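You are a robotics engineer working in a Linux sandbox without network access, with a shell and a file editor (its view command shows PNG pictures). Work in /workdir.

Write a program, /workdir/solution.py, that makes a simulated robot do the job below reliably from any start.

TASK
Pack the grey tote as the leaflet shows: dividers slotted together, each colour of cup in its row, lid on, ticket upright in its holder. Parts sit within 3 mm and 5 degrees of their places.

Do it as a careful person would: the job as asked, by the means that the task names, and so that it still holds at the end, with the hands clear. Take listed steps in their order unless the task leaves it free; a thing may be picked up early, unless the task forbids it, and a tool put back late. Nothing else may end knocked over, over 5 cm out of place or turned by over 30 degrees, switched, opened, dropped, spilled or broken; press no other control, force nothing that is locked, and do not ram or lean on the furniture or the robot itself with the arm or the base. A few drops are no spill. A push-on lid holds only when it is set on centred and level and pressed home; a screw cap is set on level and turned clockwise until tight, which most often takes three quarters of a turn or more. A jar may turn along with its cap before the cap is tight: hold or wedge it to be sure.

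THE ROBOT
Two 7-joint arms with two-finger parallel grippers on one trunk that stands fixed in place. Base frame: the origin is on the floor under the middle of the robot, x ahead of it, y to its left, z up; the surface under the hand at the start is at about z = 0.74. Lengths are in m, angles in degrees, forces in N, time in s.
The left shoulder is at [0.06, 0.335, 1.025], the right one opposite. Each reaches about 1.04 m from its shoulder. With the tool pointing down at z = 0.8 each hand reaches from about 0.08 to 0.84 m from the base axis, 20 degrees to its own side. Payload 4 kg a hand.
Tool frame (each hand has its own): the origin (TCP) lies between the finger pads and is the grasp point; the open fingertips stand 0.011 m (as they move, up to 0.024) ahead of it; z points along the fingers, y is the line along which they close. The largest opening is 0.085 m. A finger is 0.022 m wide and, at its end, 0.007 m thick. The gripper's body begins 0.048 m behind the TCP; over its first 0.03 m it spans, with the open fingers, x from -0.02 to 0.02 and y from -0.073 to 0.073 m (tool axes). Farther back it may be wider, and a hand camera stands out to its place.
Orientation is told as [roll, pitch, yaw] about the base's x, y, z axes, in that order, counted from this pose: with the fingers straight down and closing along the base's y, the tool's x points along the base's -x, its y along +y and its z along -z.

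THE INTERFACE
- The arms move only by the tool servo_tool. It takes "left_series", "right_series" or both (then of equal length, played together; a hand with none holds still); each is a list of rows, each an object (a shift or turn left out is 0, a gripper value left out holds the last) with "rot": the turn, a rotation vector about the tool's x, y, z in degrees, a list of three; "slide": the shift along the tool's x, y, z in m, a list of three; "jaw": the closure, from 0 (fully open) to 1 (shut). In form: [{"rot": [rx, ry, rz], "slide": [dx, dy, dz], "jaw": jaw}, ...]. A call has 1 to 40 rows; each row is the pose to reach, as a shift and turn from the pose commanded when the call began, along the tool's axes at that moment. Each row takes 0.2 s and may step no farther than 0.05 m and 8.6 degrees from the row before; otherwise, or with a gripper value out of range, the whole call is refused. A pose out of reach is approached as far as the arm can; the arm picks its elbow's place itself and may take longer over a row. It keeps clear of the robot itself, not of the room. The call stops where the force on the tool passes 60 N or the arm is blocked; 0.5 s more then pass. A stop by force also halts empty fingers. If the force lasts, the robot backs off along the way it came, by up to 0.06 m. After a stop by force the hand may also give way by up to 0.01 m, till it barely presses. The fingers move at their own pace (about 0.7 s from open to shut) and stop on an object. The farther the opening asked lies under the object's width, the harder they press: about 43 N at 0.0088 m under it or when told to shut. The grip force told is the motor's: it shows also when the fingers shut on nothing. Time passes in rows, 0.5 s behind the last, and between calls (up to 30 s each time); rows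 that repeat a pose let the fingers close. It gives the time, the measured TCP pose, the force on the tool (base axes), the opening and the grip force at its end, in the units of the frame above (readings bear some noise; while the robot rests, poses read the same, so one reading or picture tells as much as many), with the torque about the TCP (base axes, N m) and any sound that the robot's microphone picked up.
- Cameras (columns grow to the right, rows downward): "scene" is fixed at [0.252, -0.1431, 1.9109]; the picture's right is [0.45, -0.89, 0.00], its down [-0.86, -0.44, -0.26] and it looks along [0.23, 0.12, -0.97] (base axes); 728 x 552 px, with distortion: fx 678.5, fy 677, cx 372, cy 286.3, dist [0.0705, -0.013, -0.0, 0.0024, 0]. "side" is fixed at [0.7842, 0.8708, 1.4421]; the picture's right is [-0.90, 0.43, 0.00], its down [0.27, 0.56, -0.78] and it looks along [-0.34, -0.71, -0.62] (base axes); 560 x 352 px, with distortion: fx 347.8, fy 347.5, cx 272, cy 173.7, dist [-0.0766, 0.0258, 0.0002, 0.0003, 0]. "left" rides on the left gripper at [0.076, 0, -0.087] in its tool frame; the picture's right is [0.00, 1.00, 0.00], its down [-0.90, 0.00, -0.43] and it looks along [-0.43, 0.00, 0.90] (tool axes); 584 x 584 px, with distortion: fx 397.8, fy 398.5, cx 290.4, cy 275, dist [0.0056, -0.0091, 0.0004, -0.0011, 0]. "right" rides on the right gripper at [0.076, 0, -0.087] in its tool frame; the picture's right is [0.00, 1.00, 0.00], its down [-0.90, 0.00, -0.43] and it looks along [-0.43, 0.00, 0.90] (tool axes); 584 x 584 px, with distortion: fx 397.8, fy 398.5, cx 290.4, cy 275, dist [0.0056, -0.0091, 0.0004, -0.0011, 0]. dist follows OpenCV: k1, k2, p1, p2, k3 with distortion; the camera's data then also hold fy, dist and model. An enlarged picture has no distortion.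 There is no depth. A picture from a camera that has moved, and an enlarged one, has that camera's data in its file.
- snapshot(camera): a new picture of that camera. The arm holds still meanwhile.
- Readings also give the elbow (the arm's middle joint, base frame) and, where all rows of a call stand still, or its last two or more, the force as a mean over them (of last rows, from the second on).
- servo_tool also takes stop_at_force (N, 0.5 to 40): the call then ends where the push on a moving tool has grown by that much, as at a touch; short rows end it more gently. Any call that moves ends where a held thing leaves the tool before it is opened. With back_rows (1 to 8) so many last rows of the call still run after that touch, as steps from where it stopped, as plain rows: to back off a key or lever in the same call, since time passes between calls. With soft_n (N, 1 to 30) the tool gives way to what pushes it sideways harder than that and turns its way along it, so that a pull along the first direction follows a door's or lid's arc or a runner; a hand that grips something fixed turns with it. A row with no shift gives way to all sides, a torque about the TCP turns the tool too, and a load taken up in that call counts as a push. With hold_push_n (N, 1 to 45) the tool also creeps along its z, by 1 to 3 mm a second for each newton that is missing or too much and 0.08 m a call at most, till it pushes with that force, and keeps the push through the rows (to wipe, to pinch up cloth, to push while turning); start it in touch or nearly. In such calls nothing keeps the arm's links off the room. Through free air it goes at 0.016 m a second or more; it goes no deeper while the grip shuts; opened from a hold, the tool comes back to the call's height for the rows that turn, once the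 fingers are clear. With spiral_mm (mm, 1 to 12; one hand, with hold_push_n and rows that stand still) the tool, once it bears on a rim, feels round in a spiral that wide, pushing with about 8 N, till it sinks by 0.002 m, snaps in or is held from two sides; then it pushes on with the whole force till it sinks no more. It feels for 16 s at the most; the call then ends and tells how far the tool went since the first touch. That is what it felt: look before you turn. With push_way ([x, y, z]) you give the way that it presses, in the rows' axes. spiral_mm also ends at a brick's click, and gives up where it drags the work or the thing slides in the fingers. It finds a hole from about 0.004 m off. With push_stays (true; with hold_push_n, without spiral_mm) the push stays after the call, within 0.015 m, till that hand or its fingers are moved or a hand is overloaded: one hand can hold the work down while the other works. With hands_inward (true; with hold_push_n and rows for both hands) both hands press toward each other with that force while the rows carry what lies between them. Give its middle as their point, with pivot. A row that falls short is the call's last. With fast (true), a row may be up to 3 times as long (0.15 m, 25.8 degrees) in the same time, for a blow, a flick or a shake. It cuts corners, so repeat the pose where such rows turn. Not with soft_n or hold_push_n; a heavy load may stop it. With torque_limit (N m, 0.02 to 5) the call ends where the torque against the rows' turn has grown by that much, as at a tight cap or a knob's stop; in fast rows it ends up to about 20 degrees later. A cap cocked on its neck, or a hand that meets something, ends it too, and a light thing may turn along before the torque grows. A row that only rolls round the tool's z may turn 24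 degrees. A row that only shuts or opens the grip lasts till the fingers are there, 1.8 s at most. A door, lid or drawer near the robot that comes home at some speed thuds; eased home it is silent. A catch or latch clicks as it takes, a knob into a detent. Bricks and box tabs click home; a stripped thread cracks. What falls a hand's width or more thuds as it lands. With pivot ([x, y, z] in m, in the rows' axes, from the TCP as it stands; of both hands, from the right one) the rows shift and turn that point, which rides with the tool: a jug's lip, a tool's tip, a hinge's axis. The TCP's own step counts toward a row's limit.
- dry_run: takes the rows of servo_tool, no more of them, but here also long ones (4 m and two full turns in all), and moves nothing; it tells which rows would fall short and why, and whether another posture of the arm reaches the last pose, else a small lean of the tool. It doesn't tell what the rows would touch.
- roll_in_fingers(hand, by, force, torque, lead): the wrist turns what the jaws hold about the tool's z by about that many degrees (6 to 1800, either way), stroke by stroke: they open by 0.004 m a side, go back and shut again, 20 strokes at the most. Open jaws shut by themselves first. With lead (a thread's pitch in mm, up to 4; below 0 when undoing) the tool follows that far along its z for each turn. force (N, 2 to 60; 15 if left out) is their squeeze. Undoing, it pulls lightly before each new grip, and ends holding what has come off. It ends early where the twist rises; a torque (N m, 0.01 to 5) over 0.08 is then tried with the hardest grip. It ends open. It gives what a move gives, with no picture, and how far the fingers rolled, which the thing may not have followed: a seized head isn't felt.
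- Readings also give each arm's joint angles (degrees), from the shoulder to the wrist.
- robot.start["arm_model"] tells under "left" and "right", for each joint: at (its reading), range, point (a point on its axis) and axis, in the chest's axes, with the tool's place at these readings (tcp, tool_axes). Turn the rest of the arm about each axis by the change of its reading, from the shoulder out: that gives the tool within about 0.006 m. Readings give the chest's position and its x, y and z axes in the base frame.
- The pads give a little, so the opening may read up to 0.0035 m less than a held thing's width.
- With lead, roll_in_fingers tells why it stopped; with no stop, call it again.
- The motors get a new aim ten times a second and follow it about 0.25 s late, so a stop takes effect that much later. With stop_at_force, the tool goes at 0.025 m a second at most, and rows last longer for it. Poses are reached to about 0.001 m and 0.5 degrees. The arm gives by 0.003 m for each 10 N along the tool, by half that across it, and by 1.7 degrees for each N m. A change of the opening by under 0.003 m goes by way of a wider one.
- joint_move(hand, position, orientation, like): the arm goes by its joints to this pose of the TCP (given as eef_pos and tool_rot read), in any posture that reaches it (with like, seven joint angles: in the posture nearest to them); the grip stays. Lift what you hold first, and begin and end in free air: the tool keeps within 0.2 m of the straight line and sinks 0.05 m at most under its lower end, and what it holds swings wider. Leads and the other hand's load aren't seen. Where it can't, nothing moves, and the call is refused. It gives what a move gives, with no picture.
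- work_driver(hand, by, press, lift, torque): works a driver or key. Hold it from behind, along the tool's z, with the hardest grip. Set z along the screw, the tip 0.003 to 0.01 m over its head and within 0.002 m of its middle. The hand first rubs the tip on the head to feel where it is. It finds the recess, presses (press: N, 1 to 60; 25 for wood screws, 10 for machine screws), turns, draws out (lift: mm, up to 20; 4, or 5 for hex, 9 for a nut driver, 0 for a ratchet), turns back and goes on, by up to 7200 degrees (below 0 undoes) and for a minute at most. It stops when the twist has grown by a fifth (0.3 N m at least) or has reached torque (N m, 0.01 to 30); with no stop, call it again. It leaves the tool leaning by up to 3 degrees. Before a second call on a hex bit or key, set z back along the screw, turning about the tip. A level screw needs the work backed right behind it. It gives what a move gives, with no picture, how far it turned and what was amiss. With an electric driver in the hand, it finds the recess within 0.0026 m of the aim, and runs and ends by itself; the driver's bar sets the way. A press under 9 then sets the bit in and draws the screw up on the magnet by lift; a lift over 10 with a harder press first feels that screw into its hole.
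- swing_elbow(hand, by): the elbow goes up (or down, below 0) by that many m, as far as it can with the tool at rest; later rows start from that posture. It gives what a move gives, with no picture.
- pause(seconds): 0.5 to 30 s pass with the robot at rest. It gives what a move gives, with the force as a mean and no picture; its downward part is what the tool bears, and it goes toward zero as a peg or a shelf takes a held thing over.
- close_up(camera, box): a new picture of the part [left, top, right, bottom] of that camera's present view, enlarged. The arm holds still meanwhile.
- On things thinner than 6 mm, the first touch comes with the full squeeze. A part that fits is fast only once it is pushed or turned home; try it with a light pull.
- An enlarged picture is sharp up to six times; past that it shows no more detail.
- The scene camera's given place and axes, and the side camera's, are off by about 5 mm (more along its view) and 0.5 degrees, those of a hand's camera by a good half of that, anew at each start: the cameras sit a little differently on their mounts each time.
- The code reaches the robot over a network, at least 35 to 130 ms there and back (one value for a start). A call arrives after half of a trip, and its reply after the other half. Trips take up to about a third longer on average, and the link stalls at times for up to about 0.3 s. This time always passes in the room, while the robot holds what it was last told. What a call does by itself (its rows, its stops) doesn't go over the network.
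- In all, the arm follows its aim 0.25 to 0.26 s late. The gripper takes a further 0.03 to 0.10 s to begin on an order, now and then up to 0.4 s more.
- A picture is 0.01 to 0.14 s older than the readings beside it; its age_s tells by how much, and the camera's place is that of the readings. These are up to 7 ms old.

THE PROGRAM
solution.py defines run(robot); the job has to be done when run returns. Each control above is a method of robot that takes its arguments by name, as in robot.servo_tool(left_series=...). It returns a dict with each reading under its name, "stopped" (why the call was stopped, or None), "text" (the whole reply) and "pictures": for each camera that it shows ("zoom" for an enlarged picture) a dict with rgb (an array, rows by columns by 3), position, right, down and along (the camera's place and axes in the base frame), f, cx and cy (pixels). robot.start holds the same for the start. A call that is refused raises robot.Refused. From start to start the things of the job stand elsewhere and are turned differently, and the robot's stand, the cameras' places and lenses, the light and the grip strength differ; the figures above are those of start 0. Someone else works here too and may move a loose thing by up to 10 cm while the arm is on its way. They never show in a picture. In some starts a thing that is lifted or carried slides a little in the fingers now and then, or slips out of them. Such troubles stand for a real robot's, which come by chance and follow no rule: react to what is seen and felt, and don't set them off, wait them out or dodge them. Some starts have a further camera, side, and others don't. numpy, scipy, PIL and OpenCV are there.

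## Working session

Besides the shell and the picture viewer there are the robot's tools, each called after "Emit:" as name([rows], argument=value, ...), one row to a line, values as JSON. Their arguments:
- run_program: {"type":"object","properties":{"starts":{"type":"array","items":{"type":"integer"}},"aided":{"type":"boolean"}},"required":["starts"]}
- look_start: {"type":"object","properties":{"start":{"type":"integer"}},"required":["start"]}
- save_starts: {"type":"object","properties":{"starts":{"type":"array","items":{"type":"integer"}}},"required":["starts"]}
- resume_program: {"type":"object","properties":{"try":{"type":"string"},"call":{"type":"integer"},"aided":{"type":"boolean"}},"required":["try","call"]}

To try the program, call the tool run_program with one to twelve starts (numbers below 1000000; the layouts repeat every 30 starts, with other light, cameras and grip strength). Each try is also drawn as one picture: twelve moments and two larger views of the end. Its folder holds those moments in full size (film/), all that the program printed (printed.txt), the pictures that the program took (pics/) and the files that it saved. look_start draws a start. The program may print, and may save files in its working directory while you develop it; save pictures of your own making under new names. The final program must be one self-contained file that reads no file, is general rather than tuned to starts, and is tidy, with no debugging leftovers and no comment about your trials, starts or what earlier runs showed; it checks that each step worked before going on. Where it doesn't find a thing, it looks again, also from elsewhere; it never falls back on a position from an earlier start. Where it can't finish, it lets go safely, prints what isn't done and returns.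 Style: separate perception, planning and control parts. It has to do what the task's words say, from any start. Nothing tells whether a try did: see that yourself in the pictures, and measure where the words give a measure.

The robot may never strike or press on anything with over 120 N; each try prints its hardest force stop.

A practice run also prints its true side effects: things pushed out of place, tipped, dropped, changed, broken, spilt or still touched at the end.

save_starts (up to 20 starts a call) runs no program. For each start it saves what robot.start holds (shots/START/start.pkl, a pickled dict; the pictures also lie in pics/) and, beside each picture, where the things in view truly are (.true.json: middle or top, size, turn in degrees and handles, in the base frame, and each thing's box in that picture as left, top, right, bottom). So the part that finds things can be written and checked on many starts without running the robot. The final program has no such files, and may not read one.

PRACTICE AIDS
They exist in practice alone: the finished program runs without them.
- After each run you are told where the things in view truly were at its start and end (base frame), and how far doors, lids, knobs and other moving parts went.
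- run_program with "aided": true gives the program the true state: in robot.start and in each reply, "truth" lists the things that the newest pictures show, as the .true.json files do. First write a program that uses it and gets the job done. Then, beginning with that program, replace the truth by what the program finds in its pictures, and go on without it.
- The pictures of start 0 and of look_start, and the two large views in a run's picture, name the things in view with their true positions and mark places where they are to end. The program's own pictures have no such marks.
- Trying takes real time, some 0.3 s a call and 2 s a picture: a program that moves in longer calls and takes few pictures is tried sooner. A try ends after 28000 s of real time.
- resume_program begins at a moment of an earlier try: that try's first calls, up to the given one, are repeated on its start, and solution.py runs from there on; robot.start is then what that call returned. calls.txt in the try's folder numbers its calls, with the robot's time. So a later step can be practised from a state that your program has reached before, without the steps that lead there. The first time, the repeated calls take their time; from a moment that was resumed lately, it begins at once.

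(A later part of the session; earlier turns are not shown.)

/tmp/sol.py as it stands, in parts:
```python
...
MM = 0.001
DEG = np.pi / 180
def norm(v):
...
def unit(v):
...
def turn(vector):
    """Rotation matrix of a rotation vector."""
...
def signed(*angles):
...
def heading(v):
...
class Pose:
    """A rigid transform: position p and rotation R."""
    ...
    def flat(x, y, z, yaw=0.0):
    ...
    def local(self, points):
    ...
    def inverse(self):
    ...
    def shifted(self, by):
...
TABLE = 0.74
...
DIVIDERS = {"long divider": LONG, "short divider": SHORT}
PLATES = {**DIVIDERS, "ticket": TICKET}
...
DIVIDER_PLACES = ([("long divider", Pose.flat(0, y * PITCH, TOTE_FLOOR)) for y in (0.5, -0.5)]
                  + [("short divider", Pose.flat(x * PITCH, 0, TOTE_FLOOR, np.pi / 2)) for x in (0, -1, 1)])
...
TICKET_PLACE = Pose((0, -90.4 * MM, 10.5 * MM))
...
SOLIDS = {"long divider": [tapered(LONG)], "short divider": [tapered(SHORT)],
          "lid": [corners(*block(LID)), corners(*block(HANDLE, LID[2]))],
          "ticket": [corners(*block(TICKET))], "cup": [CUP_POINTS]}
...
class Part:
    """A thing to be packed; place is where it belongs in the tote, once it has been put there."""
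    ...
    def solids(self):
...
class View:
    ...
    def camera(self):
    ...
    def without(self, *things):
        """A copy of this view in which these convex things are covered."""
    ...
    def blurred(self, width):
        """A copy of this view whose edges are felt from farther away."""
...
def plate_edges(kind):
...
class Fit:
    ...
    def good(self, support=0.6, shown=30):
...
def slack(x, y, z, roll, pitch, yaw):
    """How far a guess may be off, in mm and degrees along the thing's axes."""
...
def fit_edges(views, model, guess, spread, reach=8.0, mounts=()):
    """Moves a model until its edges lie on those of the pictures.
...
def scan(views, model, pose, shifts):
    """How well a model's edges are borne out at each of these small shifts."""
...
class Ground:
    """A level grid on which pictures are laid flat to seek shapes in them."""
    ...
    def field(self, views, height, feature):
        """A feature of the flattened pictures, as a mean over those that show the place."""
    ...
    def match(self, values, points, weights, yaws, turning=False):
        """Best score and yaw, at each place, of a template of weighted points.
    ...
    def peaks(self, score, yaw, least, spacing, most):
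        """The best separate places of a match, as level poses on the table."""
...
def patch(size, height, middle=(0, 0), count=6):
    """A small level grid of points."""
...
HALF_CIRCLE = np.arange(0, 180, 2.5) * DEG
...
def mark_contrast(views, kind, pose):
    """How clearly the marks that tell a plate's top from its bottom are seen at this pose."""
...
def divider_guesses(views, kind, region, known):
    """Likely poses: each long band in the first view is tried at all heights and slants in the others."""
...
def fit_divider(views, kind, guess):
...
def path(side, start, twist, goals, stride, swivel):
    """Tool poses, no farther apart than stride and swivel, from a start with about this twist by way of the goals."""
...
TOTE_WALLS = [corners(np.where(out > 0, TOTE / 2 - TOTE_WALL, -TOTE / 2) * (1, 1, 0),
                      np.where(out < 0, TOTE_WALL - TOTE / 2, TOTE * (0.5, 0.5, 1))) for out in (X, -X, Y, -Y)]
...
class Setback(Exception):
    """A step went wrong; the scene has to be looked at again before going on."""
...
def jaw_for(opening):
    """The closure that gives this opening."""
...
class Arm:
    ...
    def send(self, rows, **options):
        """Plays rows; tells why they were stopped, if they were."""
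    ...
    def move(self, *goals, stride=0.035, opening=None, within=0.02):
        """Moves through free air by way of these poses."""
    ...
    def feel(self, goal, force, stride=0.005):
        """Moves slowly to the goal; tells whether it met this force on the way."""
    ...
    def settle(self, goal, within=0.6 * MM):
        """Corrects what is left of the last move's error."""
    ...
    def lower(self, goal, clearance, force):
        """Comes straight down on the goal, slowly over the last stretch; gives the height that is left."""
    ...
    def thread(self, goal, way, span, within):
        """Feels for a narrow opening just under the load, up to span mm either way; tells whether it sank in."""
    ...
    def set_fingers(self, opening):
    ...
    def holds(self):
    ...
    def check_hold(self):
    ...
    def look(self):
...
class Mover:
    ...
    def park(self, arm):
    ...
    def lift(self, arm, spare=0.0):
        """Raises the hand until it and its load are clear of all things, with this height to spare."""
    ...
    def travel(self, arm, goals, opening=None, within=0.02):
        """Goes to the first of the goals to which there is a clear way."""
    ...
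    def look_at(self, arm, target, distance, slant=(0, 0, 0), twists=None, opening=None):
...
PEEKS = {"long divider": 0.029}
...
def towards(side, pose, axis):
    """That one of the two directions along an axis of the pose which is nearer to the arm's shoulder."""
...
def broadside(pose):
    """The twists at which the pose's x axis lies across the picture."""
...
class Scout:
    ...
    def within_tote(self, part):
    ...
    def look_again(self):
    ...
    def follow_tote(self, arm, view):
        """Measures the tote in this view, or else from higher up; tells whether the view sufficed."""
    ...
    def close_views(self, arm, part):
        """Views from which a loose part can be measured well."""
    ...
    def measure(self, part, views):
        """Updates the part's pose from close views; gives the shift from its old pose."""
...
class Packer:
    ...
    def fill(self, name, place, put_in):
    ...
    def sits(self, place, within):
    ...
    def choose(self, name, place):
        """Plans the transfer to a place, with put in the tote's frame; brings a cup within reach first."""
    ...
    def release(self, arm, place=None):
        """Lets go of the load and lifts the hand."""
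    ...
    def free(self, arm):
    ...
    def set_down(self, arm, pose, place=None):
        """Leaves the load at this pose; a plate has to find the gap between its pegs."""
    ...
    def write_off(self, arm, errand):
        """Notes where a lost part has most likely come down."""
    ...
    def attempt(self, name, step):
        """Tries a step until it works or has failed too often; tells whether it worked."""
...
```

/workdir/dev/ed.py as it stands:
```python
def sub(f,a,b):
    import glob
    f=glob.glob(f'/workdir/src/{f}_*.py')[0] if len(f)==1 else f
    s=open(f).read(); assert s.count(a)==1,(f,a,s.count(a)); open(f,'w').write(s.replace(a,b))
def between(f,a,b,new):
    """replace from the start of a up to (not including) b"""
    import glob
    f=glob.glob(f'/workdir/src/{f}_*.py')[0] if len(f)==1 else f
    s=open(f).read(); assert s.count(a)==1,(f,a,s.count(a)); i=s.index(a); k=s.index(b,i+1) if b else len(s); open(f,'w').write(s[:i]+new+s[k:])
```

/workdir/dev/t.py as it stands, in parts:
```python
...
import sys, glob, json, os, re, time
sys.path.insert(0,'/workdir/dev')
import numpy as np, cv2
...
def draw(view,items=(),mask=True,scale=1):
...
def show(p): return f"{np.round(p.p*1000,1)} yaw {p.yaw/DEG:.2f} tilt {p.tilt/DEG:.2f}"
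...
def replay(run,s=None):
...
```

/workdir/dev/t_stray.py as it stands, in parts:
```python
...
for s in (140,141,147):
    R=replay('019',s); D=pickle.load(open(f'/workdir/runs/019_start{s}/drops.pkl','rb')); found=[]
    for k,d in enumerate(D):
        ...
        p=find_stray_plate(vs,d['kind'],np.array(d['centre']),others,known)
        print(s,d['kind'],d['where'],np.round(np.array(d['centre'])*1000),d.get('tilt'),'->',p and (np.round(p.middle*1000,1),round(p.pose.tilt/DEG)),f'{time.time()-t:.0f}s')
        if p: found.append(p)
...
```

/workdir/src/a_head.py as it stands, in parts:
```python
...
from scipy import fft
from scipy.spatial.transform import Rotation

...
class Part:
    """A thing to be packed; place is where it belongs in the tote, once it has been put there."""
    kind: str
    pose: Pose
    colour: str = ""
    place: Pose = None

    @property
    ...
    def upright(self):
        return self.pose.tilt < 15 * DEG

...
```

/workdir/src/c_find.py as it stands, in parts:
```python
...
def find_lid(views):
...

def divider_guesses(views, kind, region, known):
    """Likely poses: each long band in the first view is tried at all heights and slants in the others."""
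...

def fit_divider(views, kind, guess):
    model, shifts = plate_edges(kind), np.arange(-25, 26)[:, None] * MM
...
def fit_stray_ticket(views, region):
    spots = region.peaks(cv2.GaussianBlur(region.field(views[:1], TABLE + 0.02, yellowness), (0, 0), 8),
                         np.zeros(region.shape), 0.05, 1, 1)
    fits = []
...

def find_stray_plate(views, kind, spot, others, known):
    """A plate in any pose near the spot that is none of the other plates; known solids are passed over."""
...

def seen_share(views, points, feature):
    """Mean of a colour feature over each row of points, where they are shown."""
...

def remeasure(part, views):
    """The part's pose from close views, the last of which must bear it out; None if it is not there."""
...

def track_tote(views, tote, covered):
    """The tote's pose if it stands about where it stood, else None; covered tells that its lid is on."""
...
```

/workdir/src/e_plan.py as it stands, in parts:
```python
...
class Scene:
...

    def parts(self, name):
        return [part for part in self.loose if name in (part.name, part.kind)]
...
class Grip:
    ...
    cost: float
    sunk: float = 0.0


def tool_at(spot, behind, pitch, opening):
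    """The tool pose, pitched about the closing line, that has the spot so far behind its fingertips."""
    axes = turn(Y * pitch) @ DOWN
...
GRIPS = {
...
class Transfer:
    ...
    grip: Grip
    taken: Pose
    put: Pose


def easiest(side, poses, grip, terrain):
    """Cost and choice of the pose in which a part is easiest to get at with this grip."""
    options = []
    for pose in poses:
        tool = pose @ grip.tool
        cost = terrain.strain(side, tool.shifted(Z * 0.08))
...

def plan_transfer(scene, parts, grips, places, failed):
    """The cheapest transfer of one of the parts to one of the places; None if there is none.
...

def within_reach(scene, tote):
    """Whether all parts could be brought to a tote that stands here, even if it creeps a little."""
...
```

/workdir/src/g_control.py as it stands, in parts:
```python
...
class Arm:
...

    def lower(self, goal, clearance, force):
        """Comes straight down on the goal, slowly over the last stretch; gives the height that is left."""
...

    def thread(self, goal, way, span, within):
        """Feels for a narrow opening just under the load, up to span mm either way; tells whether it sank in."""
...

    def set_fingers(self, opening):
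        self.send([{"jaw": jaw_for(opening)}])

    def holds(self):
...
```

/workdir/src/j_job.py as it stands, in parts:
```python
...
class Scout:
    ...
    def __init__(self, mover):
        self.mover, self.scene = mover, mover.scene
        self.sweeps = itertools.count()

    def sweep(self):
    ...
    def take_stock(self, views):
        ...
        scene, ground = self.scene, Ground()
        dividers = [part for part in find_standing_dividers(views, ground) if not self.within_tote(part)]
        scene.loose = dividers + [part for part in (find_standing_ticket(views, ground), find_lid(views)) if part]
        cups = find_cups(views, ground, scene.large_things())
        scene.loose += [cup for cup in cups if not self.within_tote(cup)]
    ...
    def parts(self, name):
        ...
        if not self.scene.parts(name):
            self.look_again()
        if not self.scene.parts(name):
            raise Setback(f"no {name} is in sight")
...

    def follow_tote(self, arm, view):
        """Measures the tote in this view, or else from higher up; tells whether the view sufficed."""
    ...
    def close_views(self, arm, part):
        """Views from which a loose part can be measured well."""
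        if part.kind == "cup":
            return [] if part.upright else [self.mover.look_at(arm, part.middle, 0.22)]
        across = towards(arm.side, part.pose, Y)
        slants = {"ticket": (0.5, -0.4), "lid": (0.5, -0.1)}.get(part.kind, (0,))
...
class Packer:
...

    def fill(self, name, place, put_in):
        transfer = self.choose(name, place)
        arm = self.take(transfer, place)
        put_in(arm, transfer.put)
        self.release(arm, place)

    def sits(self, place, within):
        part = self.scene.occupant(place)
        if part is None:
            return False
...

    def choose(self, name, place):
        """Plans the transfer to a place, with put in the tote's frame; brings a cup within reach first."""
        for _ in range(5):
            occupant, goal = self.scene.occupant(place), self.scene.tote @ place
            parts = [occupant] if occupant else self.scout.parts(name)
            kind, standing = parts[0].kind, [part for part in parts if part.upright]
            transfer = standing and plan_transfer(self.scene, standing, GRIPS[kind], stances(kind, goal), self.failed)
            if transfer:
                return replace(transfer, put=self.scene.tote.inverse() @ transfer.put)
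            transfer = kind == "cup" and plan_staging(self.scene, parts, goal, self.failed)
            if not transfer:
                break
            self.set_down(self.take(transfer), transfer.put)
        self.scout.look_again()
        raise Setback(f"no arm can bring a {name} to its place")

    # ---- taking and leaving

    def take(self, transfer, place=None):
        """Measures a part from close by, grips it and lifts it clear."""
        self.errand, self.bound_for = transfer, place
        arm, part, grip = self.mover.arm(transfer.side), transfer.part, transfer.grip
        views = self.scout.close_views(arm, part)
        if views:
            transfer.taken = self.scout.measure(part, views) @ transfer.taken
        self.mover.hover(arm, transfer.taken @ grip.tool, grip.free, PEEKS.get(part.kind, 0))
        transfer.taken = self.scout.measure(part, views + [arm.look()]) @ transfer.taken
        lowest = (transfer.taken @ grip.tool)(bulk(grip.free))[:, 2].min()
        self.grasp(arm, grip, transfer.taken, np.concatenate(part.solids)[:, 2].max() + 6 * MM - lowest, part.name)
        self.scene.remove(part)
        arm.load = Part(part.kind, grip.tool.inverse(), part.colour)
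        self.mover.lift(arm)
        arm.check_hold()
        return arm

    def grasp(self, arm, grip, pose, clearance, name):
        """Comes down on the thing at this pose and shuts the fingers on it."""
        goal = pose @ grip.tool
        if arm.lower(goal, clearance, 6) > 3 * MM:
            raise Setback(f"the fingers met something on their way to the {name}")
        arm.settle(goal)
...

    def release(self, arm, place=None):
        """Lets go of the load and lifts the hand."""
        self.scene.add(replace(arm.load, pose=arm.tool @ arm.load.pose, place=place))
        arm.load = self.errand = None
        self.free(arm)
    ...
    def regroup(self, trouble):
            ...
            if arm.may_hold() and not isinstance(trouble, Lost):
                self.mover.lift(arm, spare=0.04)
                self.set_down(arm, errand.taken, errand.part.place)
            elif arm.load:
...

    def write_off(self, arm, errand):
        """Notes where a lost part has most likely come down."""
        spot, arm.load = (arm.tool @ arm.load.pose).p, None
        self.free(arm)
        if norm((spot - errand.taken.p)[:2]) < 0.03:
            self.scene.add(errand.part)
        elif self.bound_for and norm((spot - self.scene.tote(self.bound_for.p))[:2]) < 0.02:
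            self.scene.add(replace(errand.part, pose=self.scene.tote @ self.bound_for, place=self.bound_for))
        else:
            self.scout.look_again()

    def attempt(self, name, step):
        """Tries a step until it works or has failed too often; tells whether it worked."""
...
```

View /workdir/v/a.png

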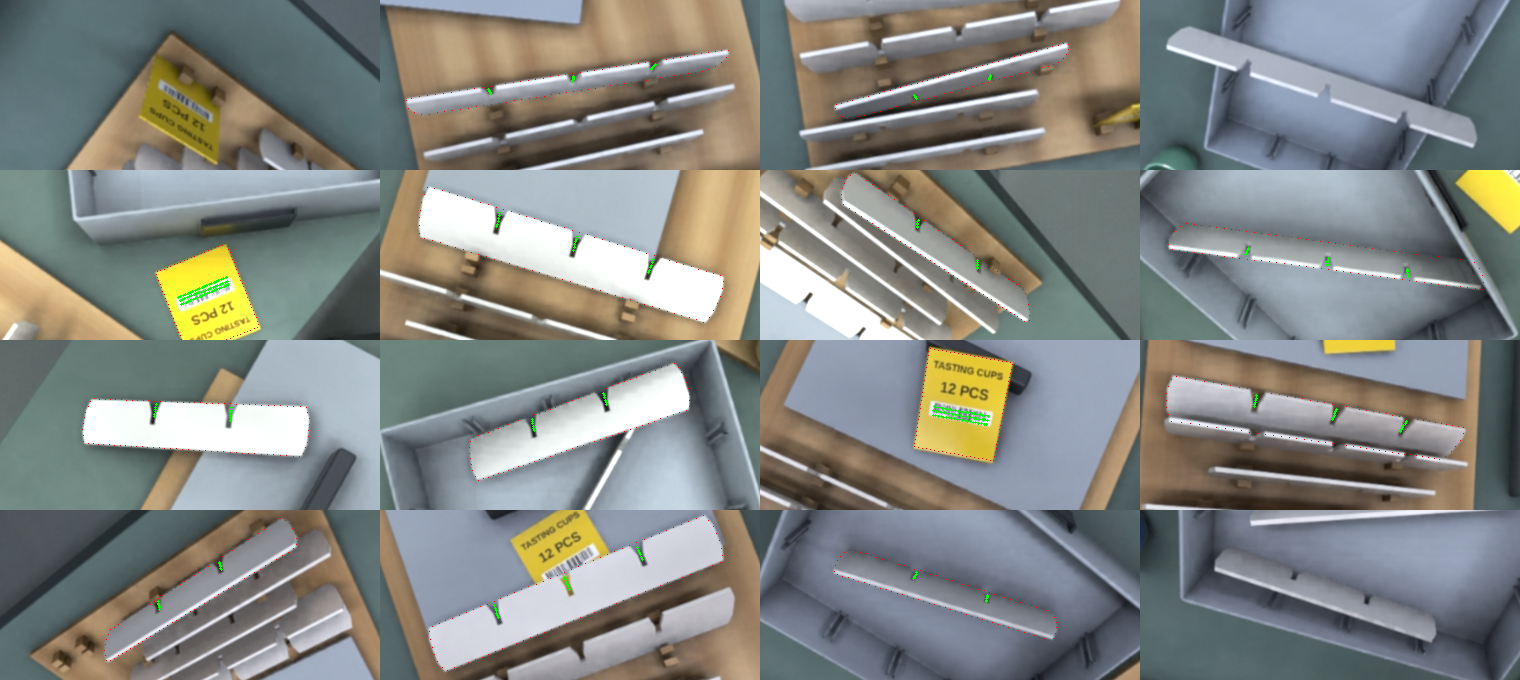

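```bash
cd /workdir && cat > /tmp/q.py <<'E'
import sys; sys.path.insert(0,'/workdir/dev')
from t import *
ims=[]
for s,k in ((140,3),(147,5)):
    R=replay('019',s); d=pickle.load(open(f'/workdir/runs/019_start{s}/drops.pkl','rb'))[k]
    vs=[R[d['first']+j] for j in range(3)]; sc=vs[0].scene; kind=d['kind']; print(d)
    known=[sc.tote(w[w[:,2]>0]) for w in TOTE_WALLS]
    region=Ground(np.array(d['centre']),(0.22,0.22))
    fits=[fit_divider(vs,kind,g) for g in divider_guesses(vs,kind,region,known)]
    for f in sorted(fits,key=lambda f:-f.support)[:4]:
        p=Part(kind,f.pose); print(round(f.support,2),f.shown,np.round(p.middle*1000),round(p.pose.tilt/DEG),round(p.pose.yaw/DEG),mark_contrast(vs,kind,f.pose),mark_contrast(vs,kind,f.pose@Pose(Z*.036,turn(Y*np.pi))))
    f=fit_divider(vs,kind,Pose.flat(*d['centre'],d['yaw']*DEG).shifted(-Z*.018)); print('true',f.support,f.shown,show(f.pose),mark_contrast(vs,kind,f.pose))
    ims+=[draw(v,[(f.pose,plate_edges(kind))]) for v in vs]
sheet(ims,3,.8)
E
python3 /tmp/q.py
```

```text
{'name': 'long divider', 'centre': [0.526, 0.056, 0.816], 'size': [0.228, 0.003, 0.036], 'yaw': 85.0, 'tilt': 0, 'foot_top_z': [0.798, 0.834], 'kind': 'long divider', 'where': np.str_('tote'), 'wide': 44, 'first': 46}
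0.84 228 [575. 248. 765.] 34 1 0.0 0.0
0.84 237 [558. 249. 765.] 34 1 0.0 0.0
0.73 239 [551. 257. 752.] 31 -2 0.0 0.0
0.73 234 [565. 257. 751.] 31 -1 0.0 0.0
true 0.9481481481481482 270 [527.1  55.1 797.8] yaw 85.21 tilt 0.18 0.5076519846916199
{'name': 'short divider', 'centre': [0.615, 0.019, 0.762], 'size': [0.17, 0.003, 0.036], 'yaw': 86.0, 'tilt': 0, 'foot_top_z': [0.744, 0.78], 'kind': 'short divider', 'where': np.str_('rim'), 'wide': 58, 'first': 60}
0.76 270 [546.  38. 762.] 8 109 0.5374002456665039 0.015905531123280525
0.75 270 [546.  38. 762.] 8 109 0.5459564924240112 0.015262247994542122
0.75 226 [611. 216. 745.] 70 -2 0.028424832969903946 0.005927272140979767
0.71 230 [630. 201. 763.] 5 178 0.011708117090165615 0.012696295976638794
true 0.8 270 [614.3  17.9 744.1] yaw 86.27 tilt 0.09 0.8076982498168945
```

View /workdir/v/a.png

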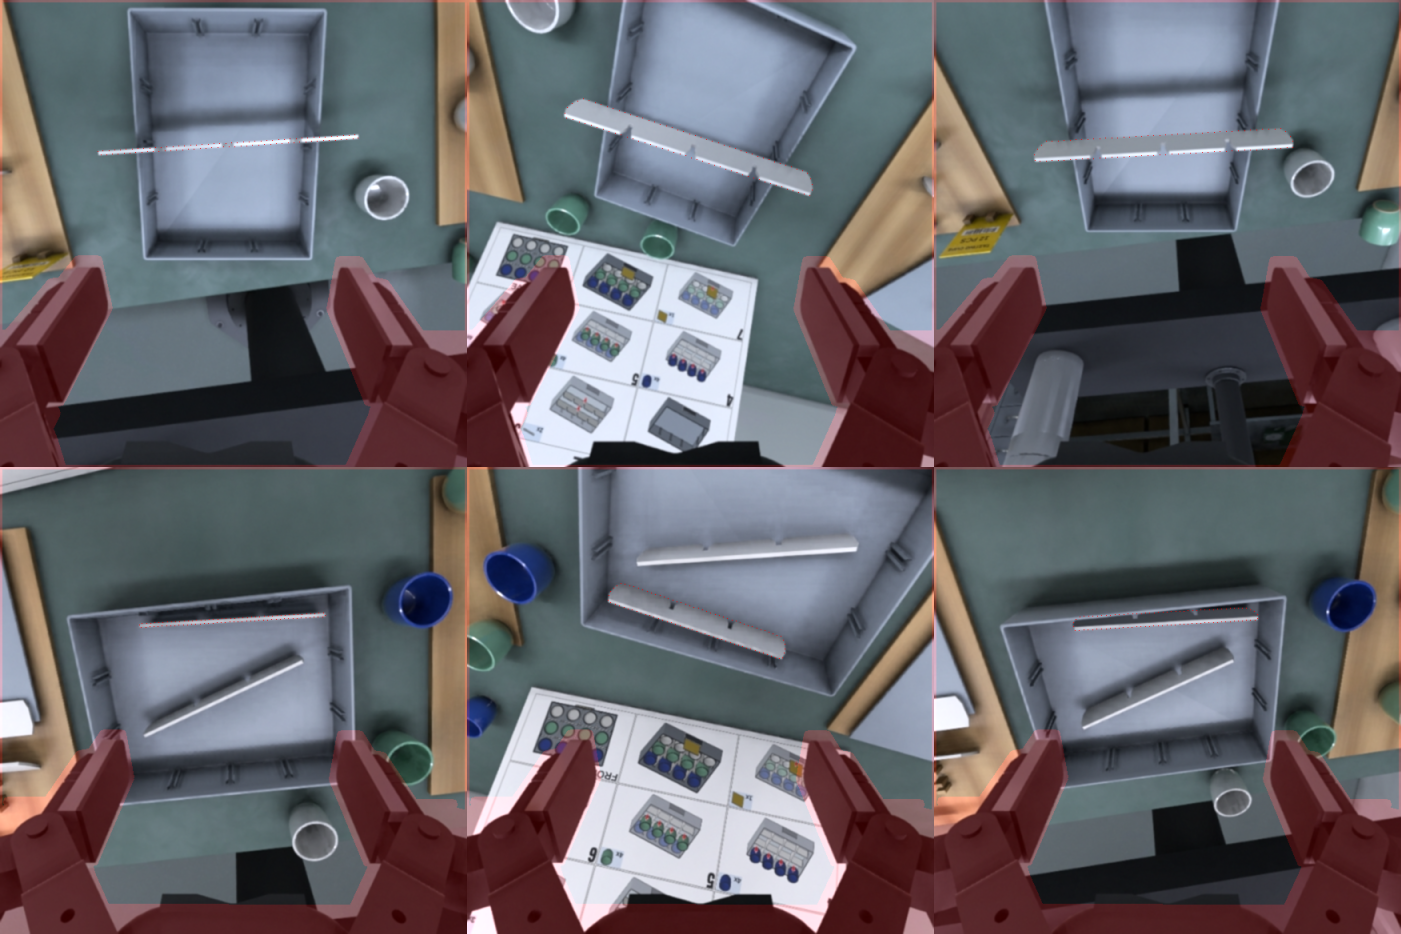

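```bash
cd /workdir && python3 - <<'E'
import sys; sys.path.insert(0,'dev')
from ed import *
between('c','def divider_guesses(','def fit_divider(','''def pale_bands(rgb):
    return cv2.morphologyEx(np.ascontiguousarray(rgb.min(-1)), cv2.MORPH_TOPHAT, np.ones((25, 25))) / 255


def divider_guesses(views, kind, region, known):
    """Likely poses: each pale band in the first view is tried at all heights and slants in the others."""
    size, top, soft = PLATES[kind], views[0], [view.blurred(2.0) for view in views]
    pale, guesses = region.field([top.without(*known)], TABLE + 0.03, pale_bands), []
    for width in (2 * MM, 14 * MM, 30 * MM):
        band = [patch((size[0], breadth), 0, (0, aside), 24) for breadth, aside in
                ((width, 0), (0, width / 2 + 6 * MM), (0, -width / 2 - 6 * MM))]
        matched = region.match(pale, np.concatenate(band), np.repeat([1, -0.5, -0.5], 24 ** 2) / 24 ** 2, HALF_CIRCLE)
        for hint in region.peaks(*matched, 0.04, 0.02, 3):
            hint, tries = hint.shifted(Z * 0.03), []
            ray = (top.camera.p - hint.p) / (top.camera.p - hint.p)[2]
            shifts = np.array([ray * up + hint.R[:, 1] * aside for up in range(-28, 50, 4) for aside in (-5, 0, 5)]) * MM
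            for roll, pitch in itertools.product(np.arange(-75, 91, 15) * DEG, signed(0, 4, 8, 13, 18)):
                pose = hint @ Pose(R=turn(Y * pitch) @ turn(X * roll)) @ Pose(-Z * size[2] / 2)
                scores = scan(soft, plate_edges(kind), pose, shifts) - 0.1 * abs(pitch)
                scores[pose(SOLIDS[kind][0])[:, 2].min() + shifts[:, 2] < TABLE - 4 * MM] = 0
                tries.append((scores.max(), pose.shifted(shifts[scores.argmax()])))
            guesses += [pose for _, pose in sorted(tries, key=lambda item: -item[0])[:3]]
    return guesses


''')
sub('c','''region.field(views[:1], TABLE + 0.02, yellowness), (0, 0), 8),
                         np.zeros(region.shape), 0.05, 1, 1)''','''region.field(views, TABLE + 0.02, yellowness), (0, 0), 8),
                         np.zeros(region.shape), 0.05, 1, 1)''')
E
python3 dev/t_stray.py
```

```text
140 ticket rack [427. 294. 760.] None -> None 4s
140 long divider rack [538. 413. 775.] 5 -> (array([538.7, 411.7, 775.6]), 5) 18s
140 short divider rack [477. 425. 766.] 0 -> (array([477.8, 423.6, 765.8]), 0) 17s
140 long divider tote [526.  56. 816.] 0 -> (array([527.1,  55.2, 815.8]), 0) 13s
141 ticket table [496. 100. 760.] None -> (array([467. , 115.5, 741.1]), 89) 2s
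141 long divider rack [573. 321. 755.] 71 -> (array([572.2, 319.8, 755.4]), 67) 10s
141 short divider rack [439. 363. 775.] 6 -> (array([438.7, 361.7, 775.5]), 6) 11s
141 long divider tote [541.  -7. 762.] 0 -> (array([540.8,  -7.6, 763.9]), 1) 11s
141 short divider lid [700. 465. 756.] 86 -> (array([699.8, 464.4, 756. ]), 84) 15s
141 short divider rim [581. -61. 768.] 77 -> (array([580.3, -61.3, 768.5]), 76) 17s
147 ticket lid [581. 340. 760.] None -> (array([595.3, 337. , 770. ]), 76) 4s
147 long divider rack [499. 353. 764.] 33 -> (array([499.1, 352.4, 763.2]), 33) 19s
147 short divider rack [398. 376. 780.] 0 -> (array([397.8, 375.8, 780. ]), 0) 16s
147 long divider lid [547. 344. 761.] 90 -> (array([546.3, 343. , 761.1]), 92) 16s
147 short divider tote [544.  38. 762.] 0 -> (array([543.8,  37.1, 761.5]), 1) 15s
147 short divider rim [615.  19. 762.] 0 -> (array([614.4,  18. , 762.1]), 0) 15s
```

```bash
cd /workdir && cp -r src src_021 && python3 - <<'E'
import sys; sys.path.insert(0,'dev')
from ed import *
# ---- head
sub('a','from scipy.spatial.transform import Rotation','from scipy.spatial import KDTree\nfrom scipy.spatial.transform import Rotation')
sub('a','''    """A thing to be packed; place is where it belongs in the tote, once it has been put there."""
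    kind: str
    pose: Pose
    colour: str = ""
    place: Pose = None
''','''    """A thing to be packed.

    place is where it belongs in the tote, once it has been put there; stray
    marks a divider or ticket that has come down somewhere out of its stand.
    """
    kind: str
    pose: Pose
    colour: str = ""
    place: Pose = None
    stray: bool = False
''')
sub('a','return self.pose.tilt < 15 * DEG','return self.pose.tilt < 40 * DEG')
# ---- finders
between('c','def find_stray_plate(','def seen_share(','''def coincide(plate, other):
    return (np.abs((plate.middle - other.middle) @ other.pose.R) < (0.1, 0.005, 0.012)).all()


def find_stray_plate(views, kind, spot, others, known):
    """A plate in any pose near the spot that is none of the other plates; known solids are passed over."""
    region = Ground(spot, (0.22, 0.22))
    if kind == "ticket":
        fits = fit_stray_ticket(views, region)
    else:
        fits = [fit_divider(views, kind, guess) for guess in divider_guesses(views, kind, region, known)]
    for fit in sorted(fits, key=lambda fit: -fit.support):
        ways_up = [fit.pose, fit.pose @ Pose(Z * PLATES[kind][2], turn(Y * np.pi))]
        part = Part(kind, max(ways_up, key=lambda pose: mark_contrast(views, kind, pose)), stray=True)
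        if fit.good(0.5, 120) and mark_contrast(views, kind, part.pose) > 0.2 \\
                and not any(coincide(part, other) for other in others):
            return part
    return None


''')
between('c','def remeasure(part, views):','def track_tote(','''def remeasure_stray(plate, views):
    """The first three views have to show it from above and from either side."""
    if plate.kind == "ticket":
        fit = fit_ticket(views[:3], ticket_edges, plate.pose, slack(8, 8, 8, 8, 8, 8))
    else:
        fit = fit_divider(views[:3], plate.kind, plate.pose)
    return fit.pose if fit.good(0.5) and mark_contrast(views[:3], plate.kind, fit.pose) > 0.15 else None


def remeasure(part, views):
    """The part's pose from close views, the last of which must bear it out; None if it is not there."""
    if part.stray:
        pose, model = remeasure_stray(part, views), plate_edges(part.kind)
    else:
        pose = {"cup": remeasure_cup, "lid": remeasure_lid, "ticket": remeasure_ticket}.get(
            part.kind, remeasure_divider)(part, views)
        model = MODELS.get(part.kind, cup_rim_edges if part.upright else cup_edges)
    last = pose and fit_edges(views[-1:], model, pose, slack(1.5, 1.5, 1.5, 1, 1, 1.5), 6)
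    return pose if last and (last.shown < 15 or last.support > 0.35) else None


''')
open('src/c_find.py','a').write('''

def held_plate(view, kind, expected):
    """The pose of a plate that is held across its breadth, as far as it can be made out."""
    spread = slack(0.5, 3, 5, 3, 0.3, 4) if kind == "ticket" else slack(5, 3, 0.5, 4, 0.3, 3)
    fit = fit_edges([view], plate_edges(kind), expected, spread, 12)
    return fit.pose if fit.good(0.4, 20) else expected
''')
# ---- plans
sub('e','''    sunk: float = 0.0


def tool_at''','''    sunk: float = 0.0
    scoops: bool = False


def tool_at''')
between('e','def plan_transfer(','def within_reach(','''def disfavour(failed, part, side, grip):
    """The cost that failed transfers add to their like."""
    return sum(0.3 * (old.side == side) + 0.3 * (old.grip is grip) + 0.5
               for old in failed if norm(old.part.middle - part.middle) < 0.02)


def plan_transfer(scene, parts, grips, places, failed):
    """The cheapest transfer of one of the parts to one of the places; None if there is none."""
    around_places = scene.terrain(without=parts[0] if len(parts) == 1 else None)
    putting = functools.cache(lambda side, grip: easiest(side, places, grip, around_places))
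    best = None
    for part in parts:
        terrain = scene.terrain(without=part)
        for side, grip in itertools.product(SHOULDERS, grips):
            cost, taken = easiest(side, stances(part.kind, part.pose), grip, terrain)
            cost += grip.cost + disfavour(failed, part, side, grip)
            limit = np.inf if best is None else best.cost
            if cost < limit and cost + putting(side, grip)[0] < limit:
                best = Transfer(cost + putting(side, grip)[0], side, part, grip, taken, putting(side, grip)[1])
    return best


''')
open('src/e_plan.py','a').write('''

# ------------------------------------------------------------ fallen plates
# A plate that lies is scooped up across its breadth and handed to the other arm, which takes it by its top.

MEETING, WIDE = np.array([0.5, 0, 1.0]), 0.026


def bed(plate):
    """The frame under a fallen plate, x along the two edges that the fingers take, and the breadth it covers."""
    along = plate.pose.R[:, 2 if plate.kind == "ticket" else 0]
    across = unit(np.cross(Z, along))
    frame = Pose(plate.middle, np.column_stack([along, across, np.cross(along, across)]))
    points = frame.local(plate.solids[0])
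    return frame @ Pose(Z * points[:, 2].min()), np.ptp(points[:, 1])


@functools.cache
def scoops(kind, breadth):
    offsets = {"long divider": (30, 45, 75, 88, 100), "short divider": (45, 58, 70), "ticket": (8, 20)}[kind]
    reads = (0.045, 0.062) if kind == "ticket" else (0.024, 0.038)
    grips = edge_grips(0, breadth, 0, offsets + tuple(-offset for offset in offsets), breadth + 0.011, reads)
    return [replace(grip, hold=0.0, scoops=True) for grip in grips if grip.tool.tilt > 155 * DEG]


def plan_handover(terrain, side, load, opening, places):
    """The tool pose in which this arm holds out its load, and the other's transfer from there; None if there is none."""
    other, hand, points = opposite(side), KDTree(bulk(opening)), bulk(opening, load)
    inward = unit(SHOULDERS[other] - SHOULDERS[side])
    offers = [Pose(MEETING, pointing(twist * DEG, np.cross(inward, Z) * lean * DEG))
              for twist in range(0, 360, 20) for lean in (25, 40, 55, 70)]
    offers = [(terrain.strain(side, offer), offer) for offer in offers if terrain.room(offer(points)) >= 16 * MM]
    options = []
    for grip, stance in itertools.product(GRIPS[load.kind], stances(load.kind, load.pose)):
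        cost, put = easiest(other, places, grip, terrain)
        gap = hand.query((stance @ grip.tool)(bulk(WIDE)), distance_upper_bound=0.03)[0].min()
        for effort, offer in offers if cost < np.inf and gap > 0.012 else ():
            tool = offer @ stance @ grip.tool
            if effort < np.inf and tool.R[2, 2] < 0 and (wrist(tool) - wrist(offer)) @ inward > 0.3:
                effort += max(terrain.strain(other, tool @ Pose(-Z * back)) for back in (0, 0.08))
                options.append((offer, Transfer(cost + grip.cost + effort + 0.01 / gap, other, load, grip, offer @ stance, put)))
    return min((option for option in options if option[1].cost < np.inf), key=lambda option: option[1].cost, default=None)


def plan_scoop(scene, plate, places, failed):
    """The cheapest way to scoop up a fallen plate for a handover; None if there is none."""
    terrain, (under, breadth) = scene.terrain(without=plate), bed(plate)
    options = [Transfer(easiest(side, [stance.shifted(Z * 5 * MM)], grip, terrain)[0] + grip.cost
                        + 3 * disfavour(failed, plate, side, grip), side, plate, grip, stance, None)
               for side in SHOULDERS for grip in scoops(plate.kind, round(breadth / 0.004) * 0.004)
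               for stance in stances(plate.kind, under)]
    for scoop in sorted((option for option in options if option.cost < np.inf), key=lambda option: option.cost):
        if plan_handover(terrain, scoop.side, scoop.load, breadth, places):
            return scoop
    return None
''')
sub('e','''    taken: Pose
    put: Pose

''','''    taken: Pose
    put: Pose

    @property
    def load(self):
        """The part as it is held, with its pose in the tool frame."""
        return replace(self.part, pose=(self.taken @ self.grip.tool).inverse() @ self.part.pose, place=None)

''')
# ---- control
between('g','    def lower(self','    def thread(','''    def lower(self, goal, clearance, force, up=Z):
        """Comes straight down on the goal, slowly over the last stretch; gives the height that is left."""
        above = goal.shifted(up * clearance)
        self.move(above, stride=0.012)
        self.settle(above, MM)
        self.feel(goal, force, 0.02)
        return (self.tool.p - goal.p) @ up

''')
sub('g','''    def set_fingers(self, opening):
        self.send([{"jaw": jaw_for(opening)}])
''','''    def set_fingers(self, opening, **options):
        self.send([{"jaw": jaw_for(opening)}], **options)
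''')
# ---- job
sub('j','''        self.sweeps = itertools.count()
''','''        self.sweeps, self.leads = itertools.count(), []
''')
sub('j','''        dividers = [part for part in find_standing_dividers(views, ground) if not self.within_tote(part)]
        scene.loose = dividers + [part for part in (find_standing_ticket(views, ground), find_lid(views)) if part]
''','''        strays = [part for part in scene.loose if part.stray]
        found = find_standing_dividers(views, ground) + [find_standing_ticket(views, ground), find_lid(views)]
        scene.loose = strays + [part for part in found if part and not (part.kind in PLATES and self.within_tote(part))
                                and not any(part.kind == stray.kind and coincide(part, stray) for stray in strays)]
''')
between('j','    def parts(self, name):','    def follow_tote(','''    def views_across(self, arm, spot, yaw):
        """Views of a spot from above and from either side of this heading."""
        pose = Pose.flat(*spot, yaw)
        return [self.mover.look_at(arm, spot, 0.3, towards(arm.side, pose, Y) * slant, broadside(pose))
                for slant in (0, 0.55, -0.45)]

    def seek_plate(self, kind):
        """Looks closely for a fallen plate, where plates were lost and in the tote; tells whether it found one."""
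        scene, searched = self.scene, []
        others = [part for part in scene.loose + scene.packed if part.kind in DIVIDERS]
        known = [part.solids[0] for part in others] + [scene.tote(wall[wall[:, 2] > 0]) for wall in TOTE_WALLS]
        for lead in self.leads + [scene.tote]:
            spot = np.append(lead.p[:2], TABLE + 0.02)
            if len(searched) < 5 and all(norm(spot - old) > 0.06 for old in searched):
                searched.append(spot)
                views = self.views_across(self.mover.arm("left" if spot[1] > 0 else "right"), spot, lead.yaw)
                plate = find_stray_plate(views, kind, spot, others, known)
                if plate:
                    scene.add(plate)
                    return True
        return False

    def search(self, part, origin=None):
        """Looks for a part that is not at its pose; it may have been lost on its way from the origin."""
        if part.kind in PLATES:
            way = np.linspace(part.middle, part.middle if origin is None else origin, 3)
            self.leads = [Pose.flat(*spot, part.pose.yaw) for spot in way] + self.leads
        if part.kind not in PLATES or not self.seek_plate(part.kind):
            self.look_again()

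    def parts(self, name):
        """The loose parts of this name; looks for them if none is known."""
        if not self.scene.parts(name):
            self.look_again()
        if not self.scene.parts(name) and not (name in PLATES and self.seek_plate(name)):
            raise Setback(f"no {name} is in sight")
        return self.scene.parts(name)

''')
sub('j','''        """Views from which a loose part can be measured well."""
''','''        """Views from which a loose part can be measured well."""
        if part.stray:
            return self.views_across(arm, part.middle, part.pose.yaw)
''')
sub('j','''            self.look_again()
            raise Setback(f"the {part.name} is no longer where it was")''','''            self.search(part)
            raise Setback(f"the {part.name} is no longer where it was")''')
sub('j','''            self.look_again()
            raise Setback(f"the {part.name} is not in its place")''','''            self.search(part)
            raise Setback(f"the {part.name} is not in its place")''')
sub('j','''        arm = self.take(transfer, place)
        put_in(arm, transfer.put)
''','''        arm = self.take(transfer, place)
        if transfer.grip.scoops:
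            arm, transfer = self.hand_over(arm, place)
        put_in(arm, self.scene.tote.inverse() @ transfer.put if ... else None)
''')
between('j','    def fill(self','    def sits(','''    def fill(self, name, place, put_in):
        transfer = self.choose(name, place)
        arm = self.take(transfer, place)
        if transfer.grip.scoops:
            arm, transfer = self.hand_over(arm, place)
        put_in(arm, transfer.put)
        self.release(arm, place)

''')
between('j','    def choose(self','    def release(','''    def choose(self, name, place):
        """Plans the transfer to a place, with put in the tote's frame; brings a cup within reach first."""
        for _ in range(5):
            scene, occupant = self.scene, self.scene.occupant(place)
            parts = [occupant] if occupant else self.scout.parts(name)
            kind, goal = parts[0].kind, scene.tote @ place
            for group in ([part for part in parts if part.stray], parts):
                standing = [part for part in group if part.upright]
                transfer = standing and plan_transfer(scene, standing, GRIPS[kind], stances(kind, goal), self.failed)
                if transfer:
                    return replace(transfer, put=scene.tote.inverse() @ transfer.put)
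                transfer = group and group[0].stray and plan_scoop(scene, group[0], stances(kind, goal), self.failed)
                if transfer:
                    return transfer
            transfer = kind == "cup" and plan_staging(scene, parts, goal, self.failed)
            if not transfer:
                break
            self.set_down(self.take(transfer), transfer.put)
        self.scout.look_again()
        raise Setback(f"no arm can bring a {name} to its place")

    # ---- taking and leaving

    def take(self, transfer, place=None):
        """Measures a part from close by, grips it and lifts it clear."""
        self.errand, self.bound_for = transfer, place
        arm, part, grip = self.mover.arm(transfer.side), transfer.part, transfer.grip
        views = self.scout.close_views(arm, part)
        if views:
            transfer.taken = self.scout.measure(part, views) @ transfer.taken
        self.mover.hover(arm, transfer.taken @ grip.tool, grip.free, 0 if part.stray else PEEKS.get(part.kind, 0))
        transfer.taken = self.scout.measure(part, views + [arm.look()]) @ transfer.taken
        up = transfer.taken.R[:, 2] if part.stray else Z
        lowest = ((transfer.taken @ grip.tool)(bulk(grip.free)) @ up).min()
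        self.grasp(arm, grip, transfer.taken, (np.concatenate(part.solids) @ up).max() + 6 * MM - lowest, part.name, up)
        self.scene.remove(part)
        arm.load = transfer.load
        self.mover.lift(arm)
        arm.check_hold()
        return arm

    def grasp(self, arm, grip, pose, clearance, name, up=Z):
        """Comes down on the thing at this pose and shuts the fingers on it; in a scoop they sweep the floor."""
        goal = pose @ grip.tool
        if arm.lower(goal, clearance, 4 if grip.scoops else 6, up) > 3 * MM + 2 * MM * grip.scoops:
            raise Setback(f"the fingers met something on their way to the {name}")
        if not grip.scoops:
            arm.settle(goal)
        arm.grip = grip
        if grip.scoops and arm.feel(goal.shifted(-up * 6 * MM), 3, 2 * MM):
            arm.set_fingers(grip.hold, hold_push_n=3)
        else:
            arm.set_fingers(grip.hold)
        if not arm.holds():
            raise Setback(f"the fingers missed the {name}")

    def hand_over(self, giver, place):
        """Passes a scooped plate to the other arm; gives that arm and its transfer to the place."""
        scene, load = self.scene, giver.load
        plan = plan_handover(scene.terrain(), giver.side, load, giver.opening, stances(load.kind, scene.tote @ place))
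        if plan is None:
            raise Setback(f"the {load.name} cannot be handed over")
        offer, transfer = plan
        self.mover.travel(giver, [offer])
        giver.check_hold()
        seen = held_plate(giver.look(), load.kind, giver.tool @ load.pose)
        taker, grip = self.mover.arms[transfer.side], transfer.grip
        stance = seen @ (offer @ load.pose).inverse() @ transfer.taken
        self.mover.travel(taker, [stance @ grip.tool @ Pose(-Z * 0.08)], WIDE)
        try:
            self.grasp(taker, grip, stance, 0.035, load.name, stance.R[:, 2])
        except Setback:
            self.step_back(taker, WIDE)
            raise
        taker.load, giver.load = replace(load, pose=grip.tool.inverse()), None
        self.errand = replace(transfer, part=replace(load, place=place), taken=transfer.put)
        self.step_back(giver, giver.grip.free)
        taker.check_hold()
        return taker, replace(transfer, put=scene.tote.inverse() @ transfer.put)

    def step_back(self, arm, opening):
        """Opens a hand that is close to the other one and takes it away."""
        arm.grip = None
        arm.set_fingers(opening)
        arm.move(arm.aim @ Pose(-Z * 0.1), stride=0.012)
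        self.mover.park(arm)

''')
sub('j','''        self.scene.add(replace(arm.load, pose=arm.tool @ arm.load.pose, place=place))
''','''        self.scene.add(replace(arm.load, pose=arm.tool @ arm.load.pose, place=place, stray=arm.load.stray and not place))
''')
sub('j','''                self.mover.lift(arm, spare=0.04)
''','''                self.mover.lift(self.mover.arm(arm.side), spare=0.04)
''')
between('j','    def write_off(self','    def attempt(','''    def write_off(self, arm, errand):
        """Notes where a lost part has most likely come down, or looks for it."""
        lost, arm.load, place = replace(arm.load, pose=arm.tool @ arm.load.pose), None, self.bound_for
        self.free(arm)
        if place and norm((lost.pose.p - self.scene.tote(place.p))[:2]) < 0.02:
            self.scene.add(replace(lost, pose=self.scene.tote @ place, place=place, stray=False))
        elif lost.kind not in PLATES and norm((lost.pose.p - errand.taken.p)[:2]) < 0.03:
            self.scene.add(errand.part)
        else:
            self.scout.search(lost, errand.taken.p)

''')
E
dev/build.sh dev/x_debug.py
cat > dev/t_scoop.py <<'E'
import sys; sys.path.insert(0,'/workdir/dev')
from t import *
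import os
F='/tmp/strays.pkl'
if not os.path.exists(F):
  out=[]
  for s in (140,141,147):
    R=replay('019',s); D=pickle.load(open(f'/workdir/runs/019_start{s}/drops.pkl','rb')); found=[]
    for k,d in enumerate(D):
        vs=[R[d['first']+j] for j in range(3)]; sc=vs[0].scene
        others=[p for p in sc.loose+found if p.kind in DIVIDERS]
        p=find_stray_plate(vs,d['kind'],np.array(d['centre']),others,[p.solids[0] for p in others]+[sc.tote(w[w[:,2]>0]) for w in TOTE_WALLS])
        if p: found.append(p); out.append((s,k,d['where'],d['first'],p.kind,(p.pose.p,p.pose.R)))
  pickle.dump(out,open(F,'wb'))
for s,k,w,first,kind,pose in pickle.load(open(F,'rb')):
    R=replay('019',s); vs=[R[first+j] for j in range(3)]; sc=vs[0].scene; p=Part(kind,Pose(*pose),stray=True); sc.loose.append(p); t=time.time()
    again=remeasure(p,vs)
    place=TICKET_PLACE if kind=='ticket' else DIVIDER_PLACES[0 if kind[0]=='l' else 2][1]; places=stances(kind,sc.tote@place)
    tr=p.upright and plan_transfer(sc,[p],GRIPS[kind],places,[]) or plan_scoop(sc,p,places,[])
    msg=tr and f"{tr.side} scoop {tr.grip.scoops} cost {tr.cost:.2f} at {np.round(tr.grip.tool.p*1000)} free {tr.grip.free*1000:.0f}"
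    if tr and tr.grip.scoops:
        o,h=plan_handover(sc.terrain(without=p),tr.side,tr.load,bed(p)[1],places); f=lambda side,T:(round(norm(lean_and_twist(side,T)[0])/DEG),round(lean_and_twist(side,T)[1]/DEG))
        msg+=f" | offer {f(tr.side,o)} taker {f(h.side,h.taken@h.grip.tool)} cost {h.cost:.2f} at {np.round(h.grip.tool.p*1000)}"
    print(s,kind,w,round(p.pose.tilt/DEG),'again',again and np.round(norm(again.p-p.pose.p)*1000,1),msg,f'{time.time()-t:.0f}s')
E
python3 dev/t_scoop.py
```

```text
2400 solution.py
140 long divider rack 5 again 0.0 left scoop False cost 1.00 at [ 0.  0. 36.] free 12 1s
140 short divider rack 0 again 0.0 None 1s
140 long divider tote 0 again 0.0 right scoop False cost 0.54 at [ 0.  0. 36.] free 12 1s
141 ticket table 89 again 0.2 right scoop True cost 0.52 at [ 8.  0. 19.] free 71 | offer (40, 80) taker (51, 177) cost 1.29 at [ 0.  0. 78.] 1s
141 long divider rack 67 again 0.0 left scoop True cost 2.95 at [-88.   0.  23.] free 47 | offer (55, 300) taker (44, 331) cost 1.31 at [ 3.  0. 38.] 1s
141 short divider rack 6 again 0.0 left scoop True cost 2.89 at [-48.   0.  26.] free 15 | offer (25, 260) taker (24, 82) cost 2.21 at [-10.   0.  38.] 1s
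141 long divider tote 1 again 0.0 right scoop False cost 0.54 at [ 0.  0. 36.] free 12 0s
141 short divider lid 84 again 0.2 left scoop True cost 1.34 at [45.  0. 23.] free 47 | offer (40, 180) taker (45, 184) cost 1.51 at [-3.  0. 38.] 1s
141 short divider rim 76 again 0.0 None 0s
147 ticket lid 76 again 0.8 left scoop True cost 0.73 at [ 6.  0. 20.] free 71 | offer (40, 100) taker (41, 180) cost 1.45 at [ 0.  0. 78.] 1s
147 long divider rack 33 again 0.0 None 1s
147 short divider rack 0 again 0.0 left scoop False cost 0.94 at [ 0.  0. 36.] free 12 0s
147 long divider lid 92 again 0.5 left scoop True cost 1.14 at [-30.   0.  23.] free 47 | offer (40, 200) taker (54, 189) cost 1.85 at [25.  0. 36.] 1s
147 short divider tote 1 again 0.1 left scoop False cost 0.43 at [ 0.  0. 36.] free 12 0s
147 short divider rim 0 again 0.0 None 1s
```

```bash
cd /workdir && grep -l "left the tool" runs/*/log.txt | while read f; do echo $f $(grep -c "left the tool" $f); grep -B4 -m1 "left the tool" $f | sed 's/ J \[[^]]*\] L[0-9]*//; s/    servo/ s/' | cut -c1-120; done
```

```text
runs/015_start0/log.txt 1
[53] s l 4  [492.6 365.8 814.6] w12.3 el1 F [ 0.6  0.4 -0.2]  
[54] s l 2 {'stop_at_force': 6} [492.8 365.5 784.9] w12.3 el1 F [ 0.2 -0.3  0.3]  
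[54] LOWER left 0.3
[55] s l 1  [492.8 365.5 785.1] w2.8 el1 F [-0.8 -0.6  0.1]  
[56] s l 7  [492.6 366.  855.9] w0.0 el1 F [-0.7 -0.9  0.6] STOP stopped in row 7 (left hand): the held thing left the t
runs/015_start4/log.txt 1
[151] s l 2 {'stop_at_force': 6} [502.9 362.8 786.3] w11.8 el21 F [-0.6 -0.7 -0.4]  
[151] LOWER left 0.2
[152] s l 1  [503.1 362.6 786.5] w11.8 el21 F [-0.5  0.  -0.5]  
[153] s l 1  [503.1 362.5 786.6] w2.7 el22 F [-0.5  0.3 -0.3]  
[154] s l 7  [502.2 362.5 867.1] w0.0 el21 F [ 0.3 -0.4 -0.3] STOP stopped in row 7 (left hand): the held thing left the
runs/016_start126/log.txt 1
[641] s l 1  [781.  297.  787.4] w33.8 el29 F [-0.4  0.1  0.3]  
[642] s l 1  [781.  296.7 787.5] w14.1 el29 F [ 0.5 -0.2  0.5]  
[643] s l 7  [780.5 296.9 870.7] w14.1 el29 F [ 0.1 -0.1 -2.1]  
[644]    swing l 0  [780.7 296.9 870.7] w14.1 el12 F [ 0.4 -0.6 -1.2]  
[645] s l 16  [768.4 254.6 940.9] w5.8 el6 F [-0.8 -0.7 -0.4] STOP stopped in row 8 (left hand): the held thing left the
runs/018_start127/log.txt 1
[62] s l 1  [422.2 411.1 783.5] w12.3 el8 F [-0.1 -0.5 -0.5]  
[63] s l 1  [422.4 411.  784.8] w12.8 el8 F [ 0.  -0.2 -0.2]  
[64] s l 1  [422.4 410.8 784.9] w2.8 el7 F [-0.4  0.3  0.1]  
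[64] GRIP 2.8
[65] s l 7  [422.8 411.3 868. ] w0.1 el8 F [ 0.7  0.  -0.4] STOP stopped in row 7 (left hand): the held thing left the t
runs/021_start161/log.txt 1
[668] LOWER left -0.1
[669] s l 1  [781.7 352.  786.3] w14.1 el11 F [0.6 0.1 0.2]  
[669] GRIP 14.1
[670] s l 7  [781.6 352.3 871.1] w14.9 el14 F [-1.2 -0.9 -3. ]  
[671] s l 16  [780.1 350.  867.8] w6.2 el13 F [0.  0.3 0.1] STOP stopped in row 2 (left hand): the held thing left the t
```

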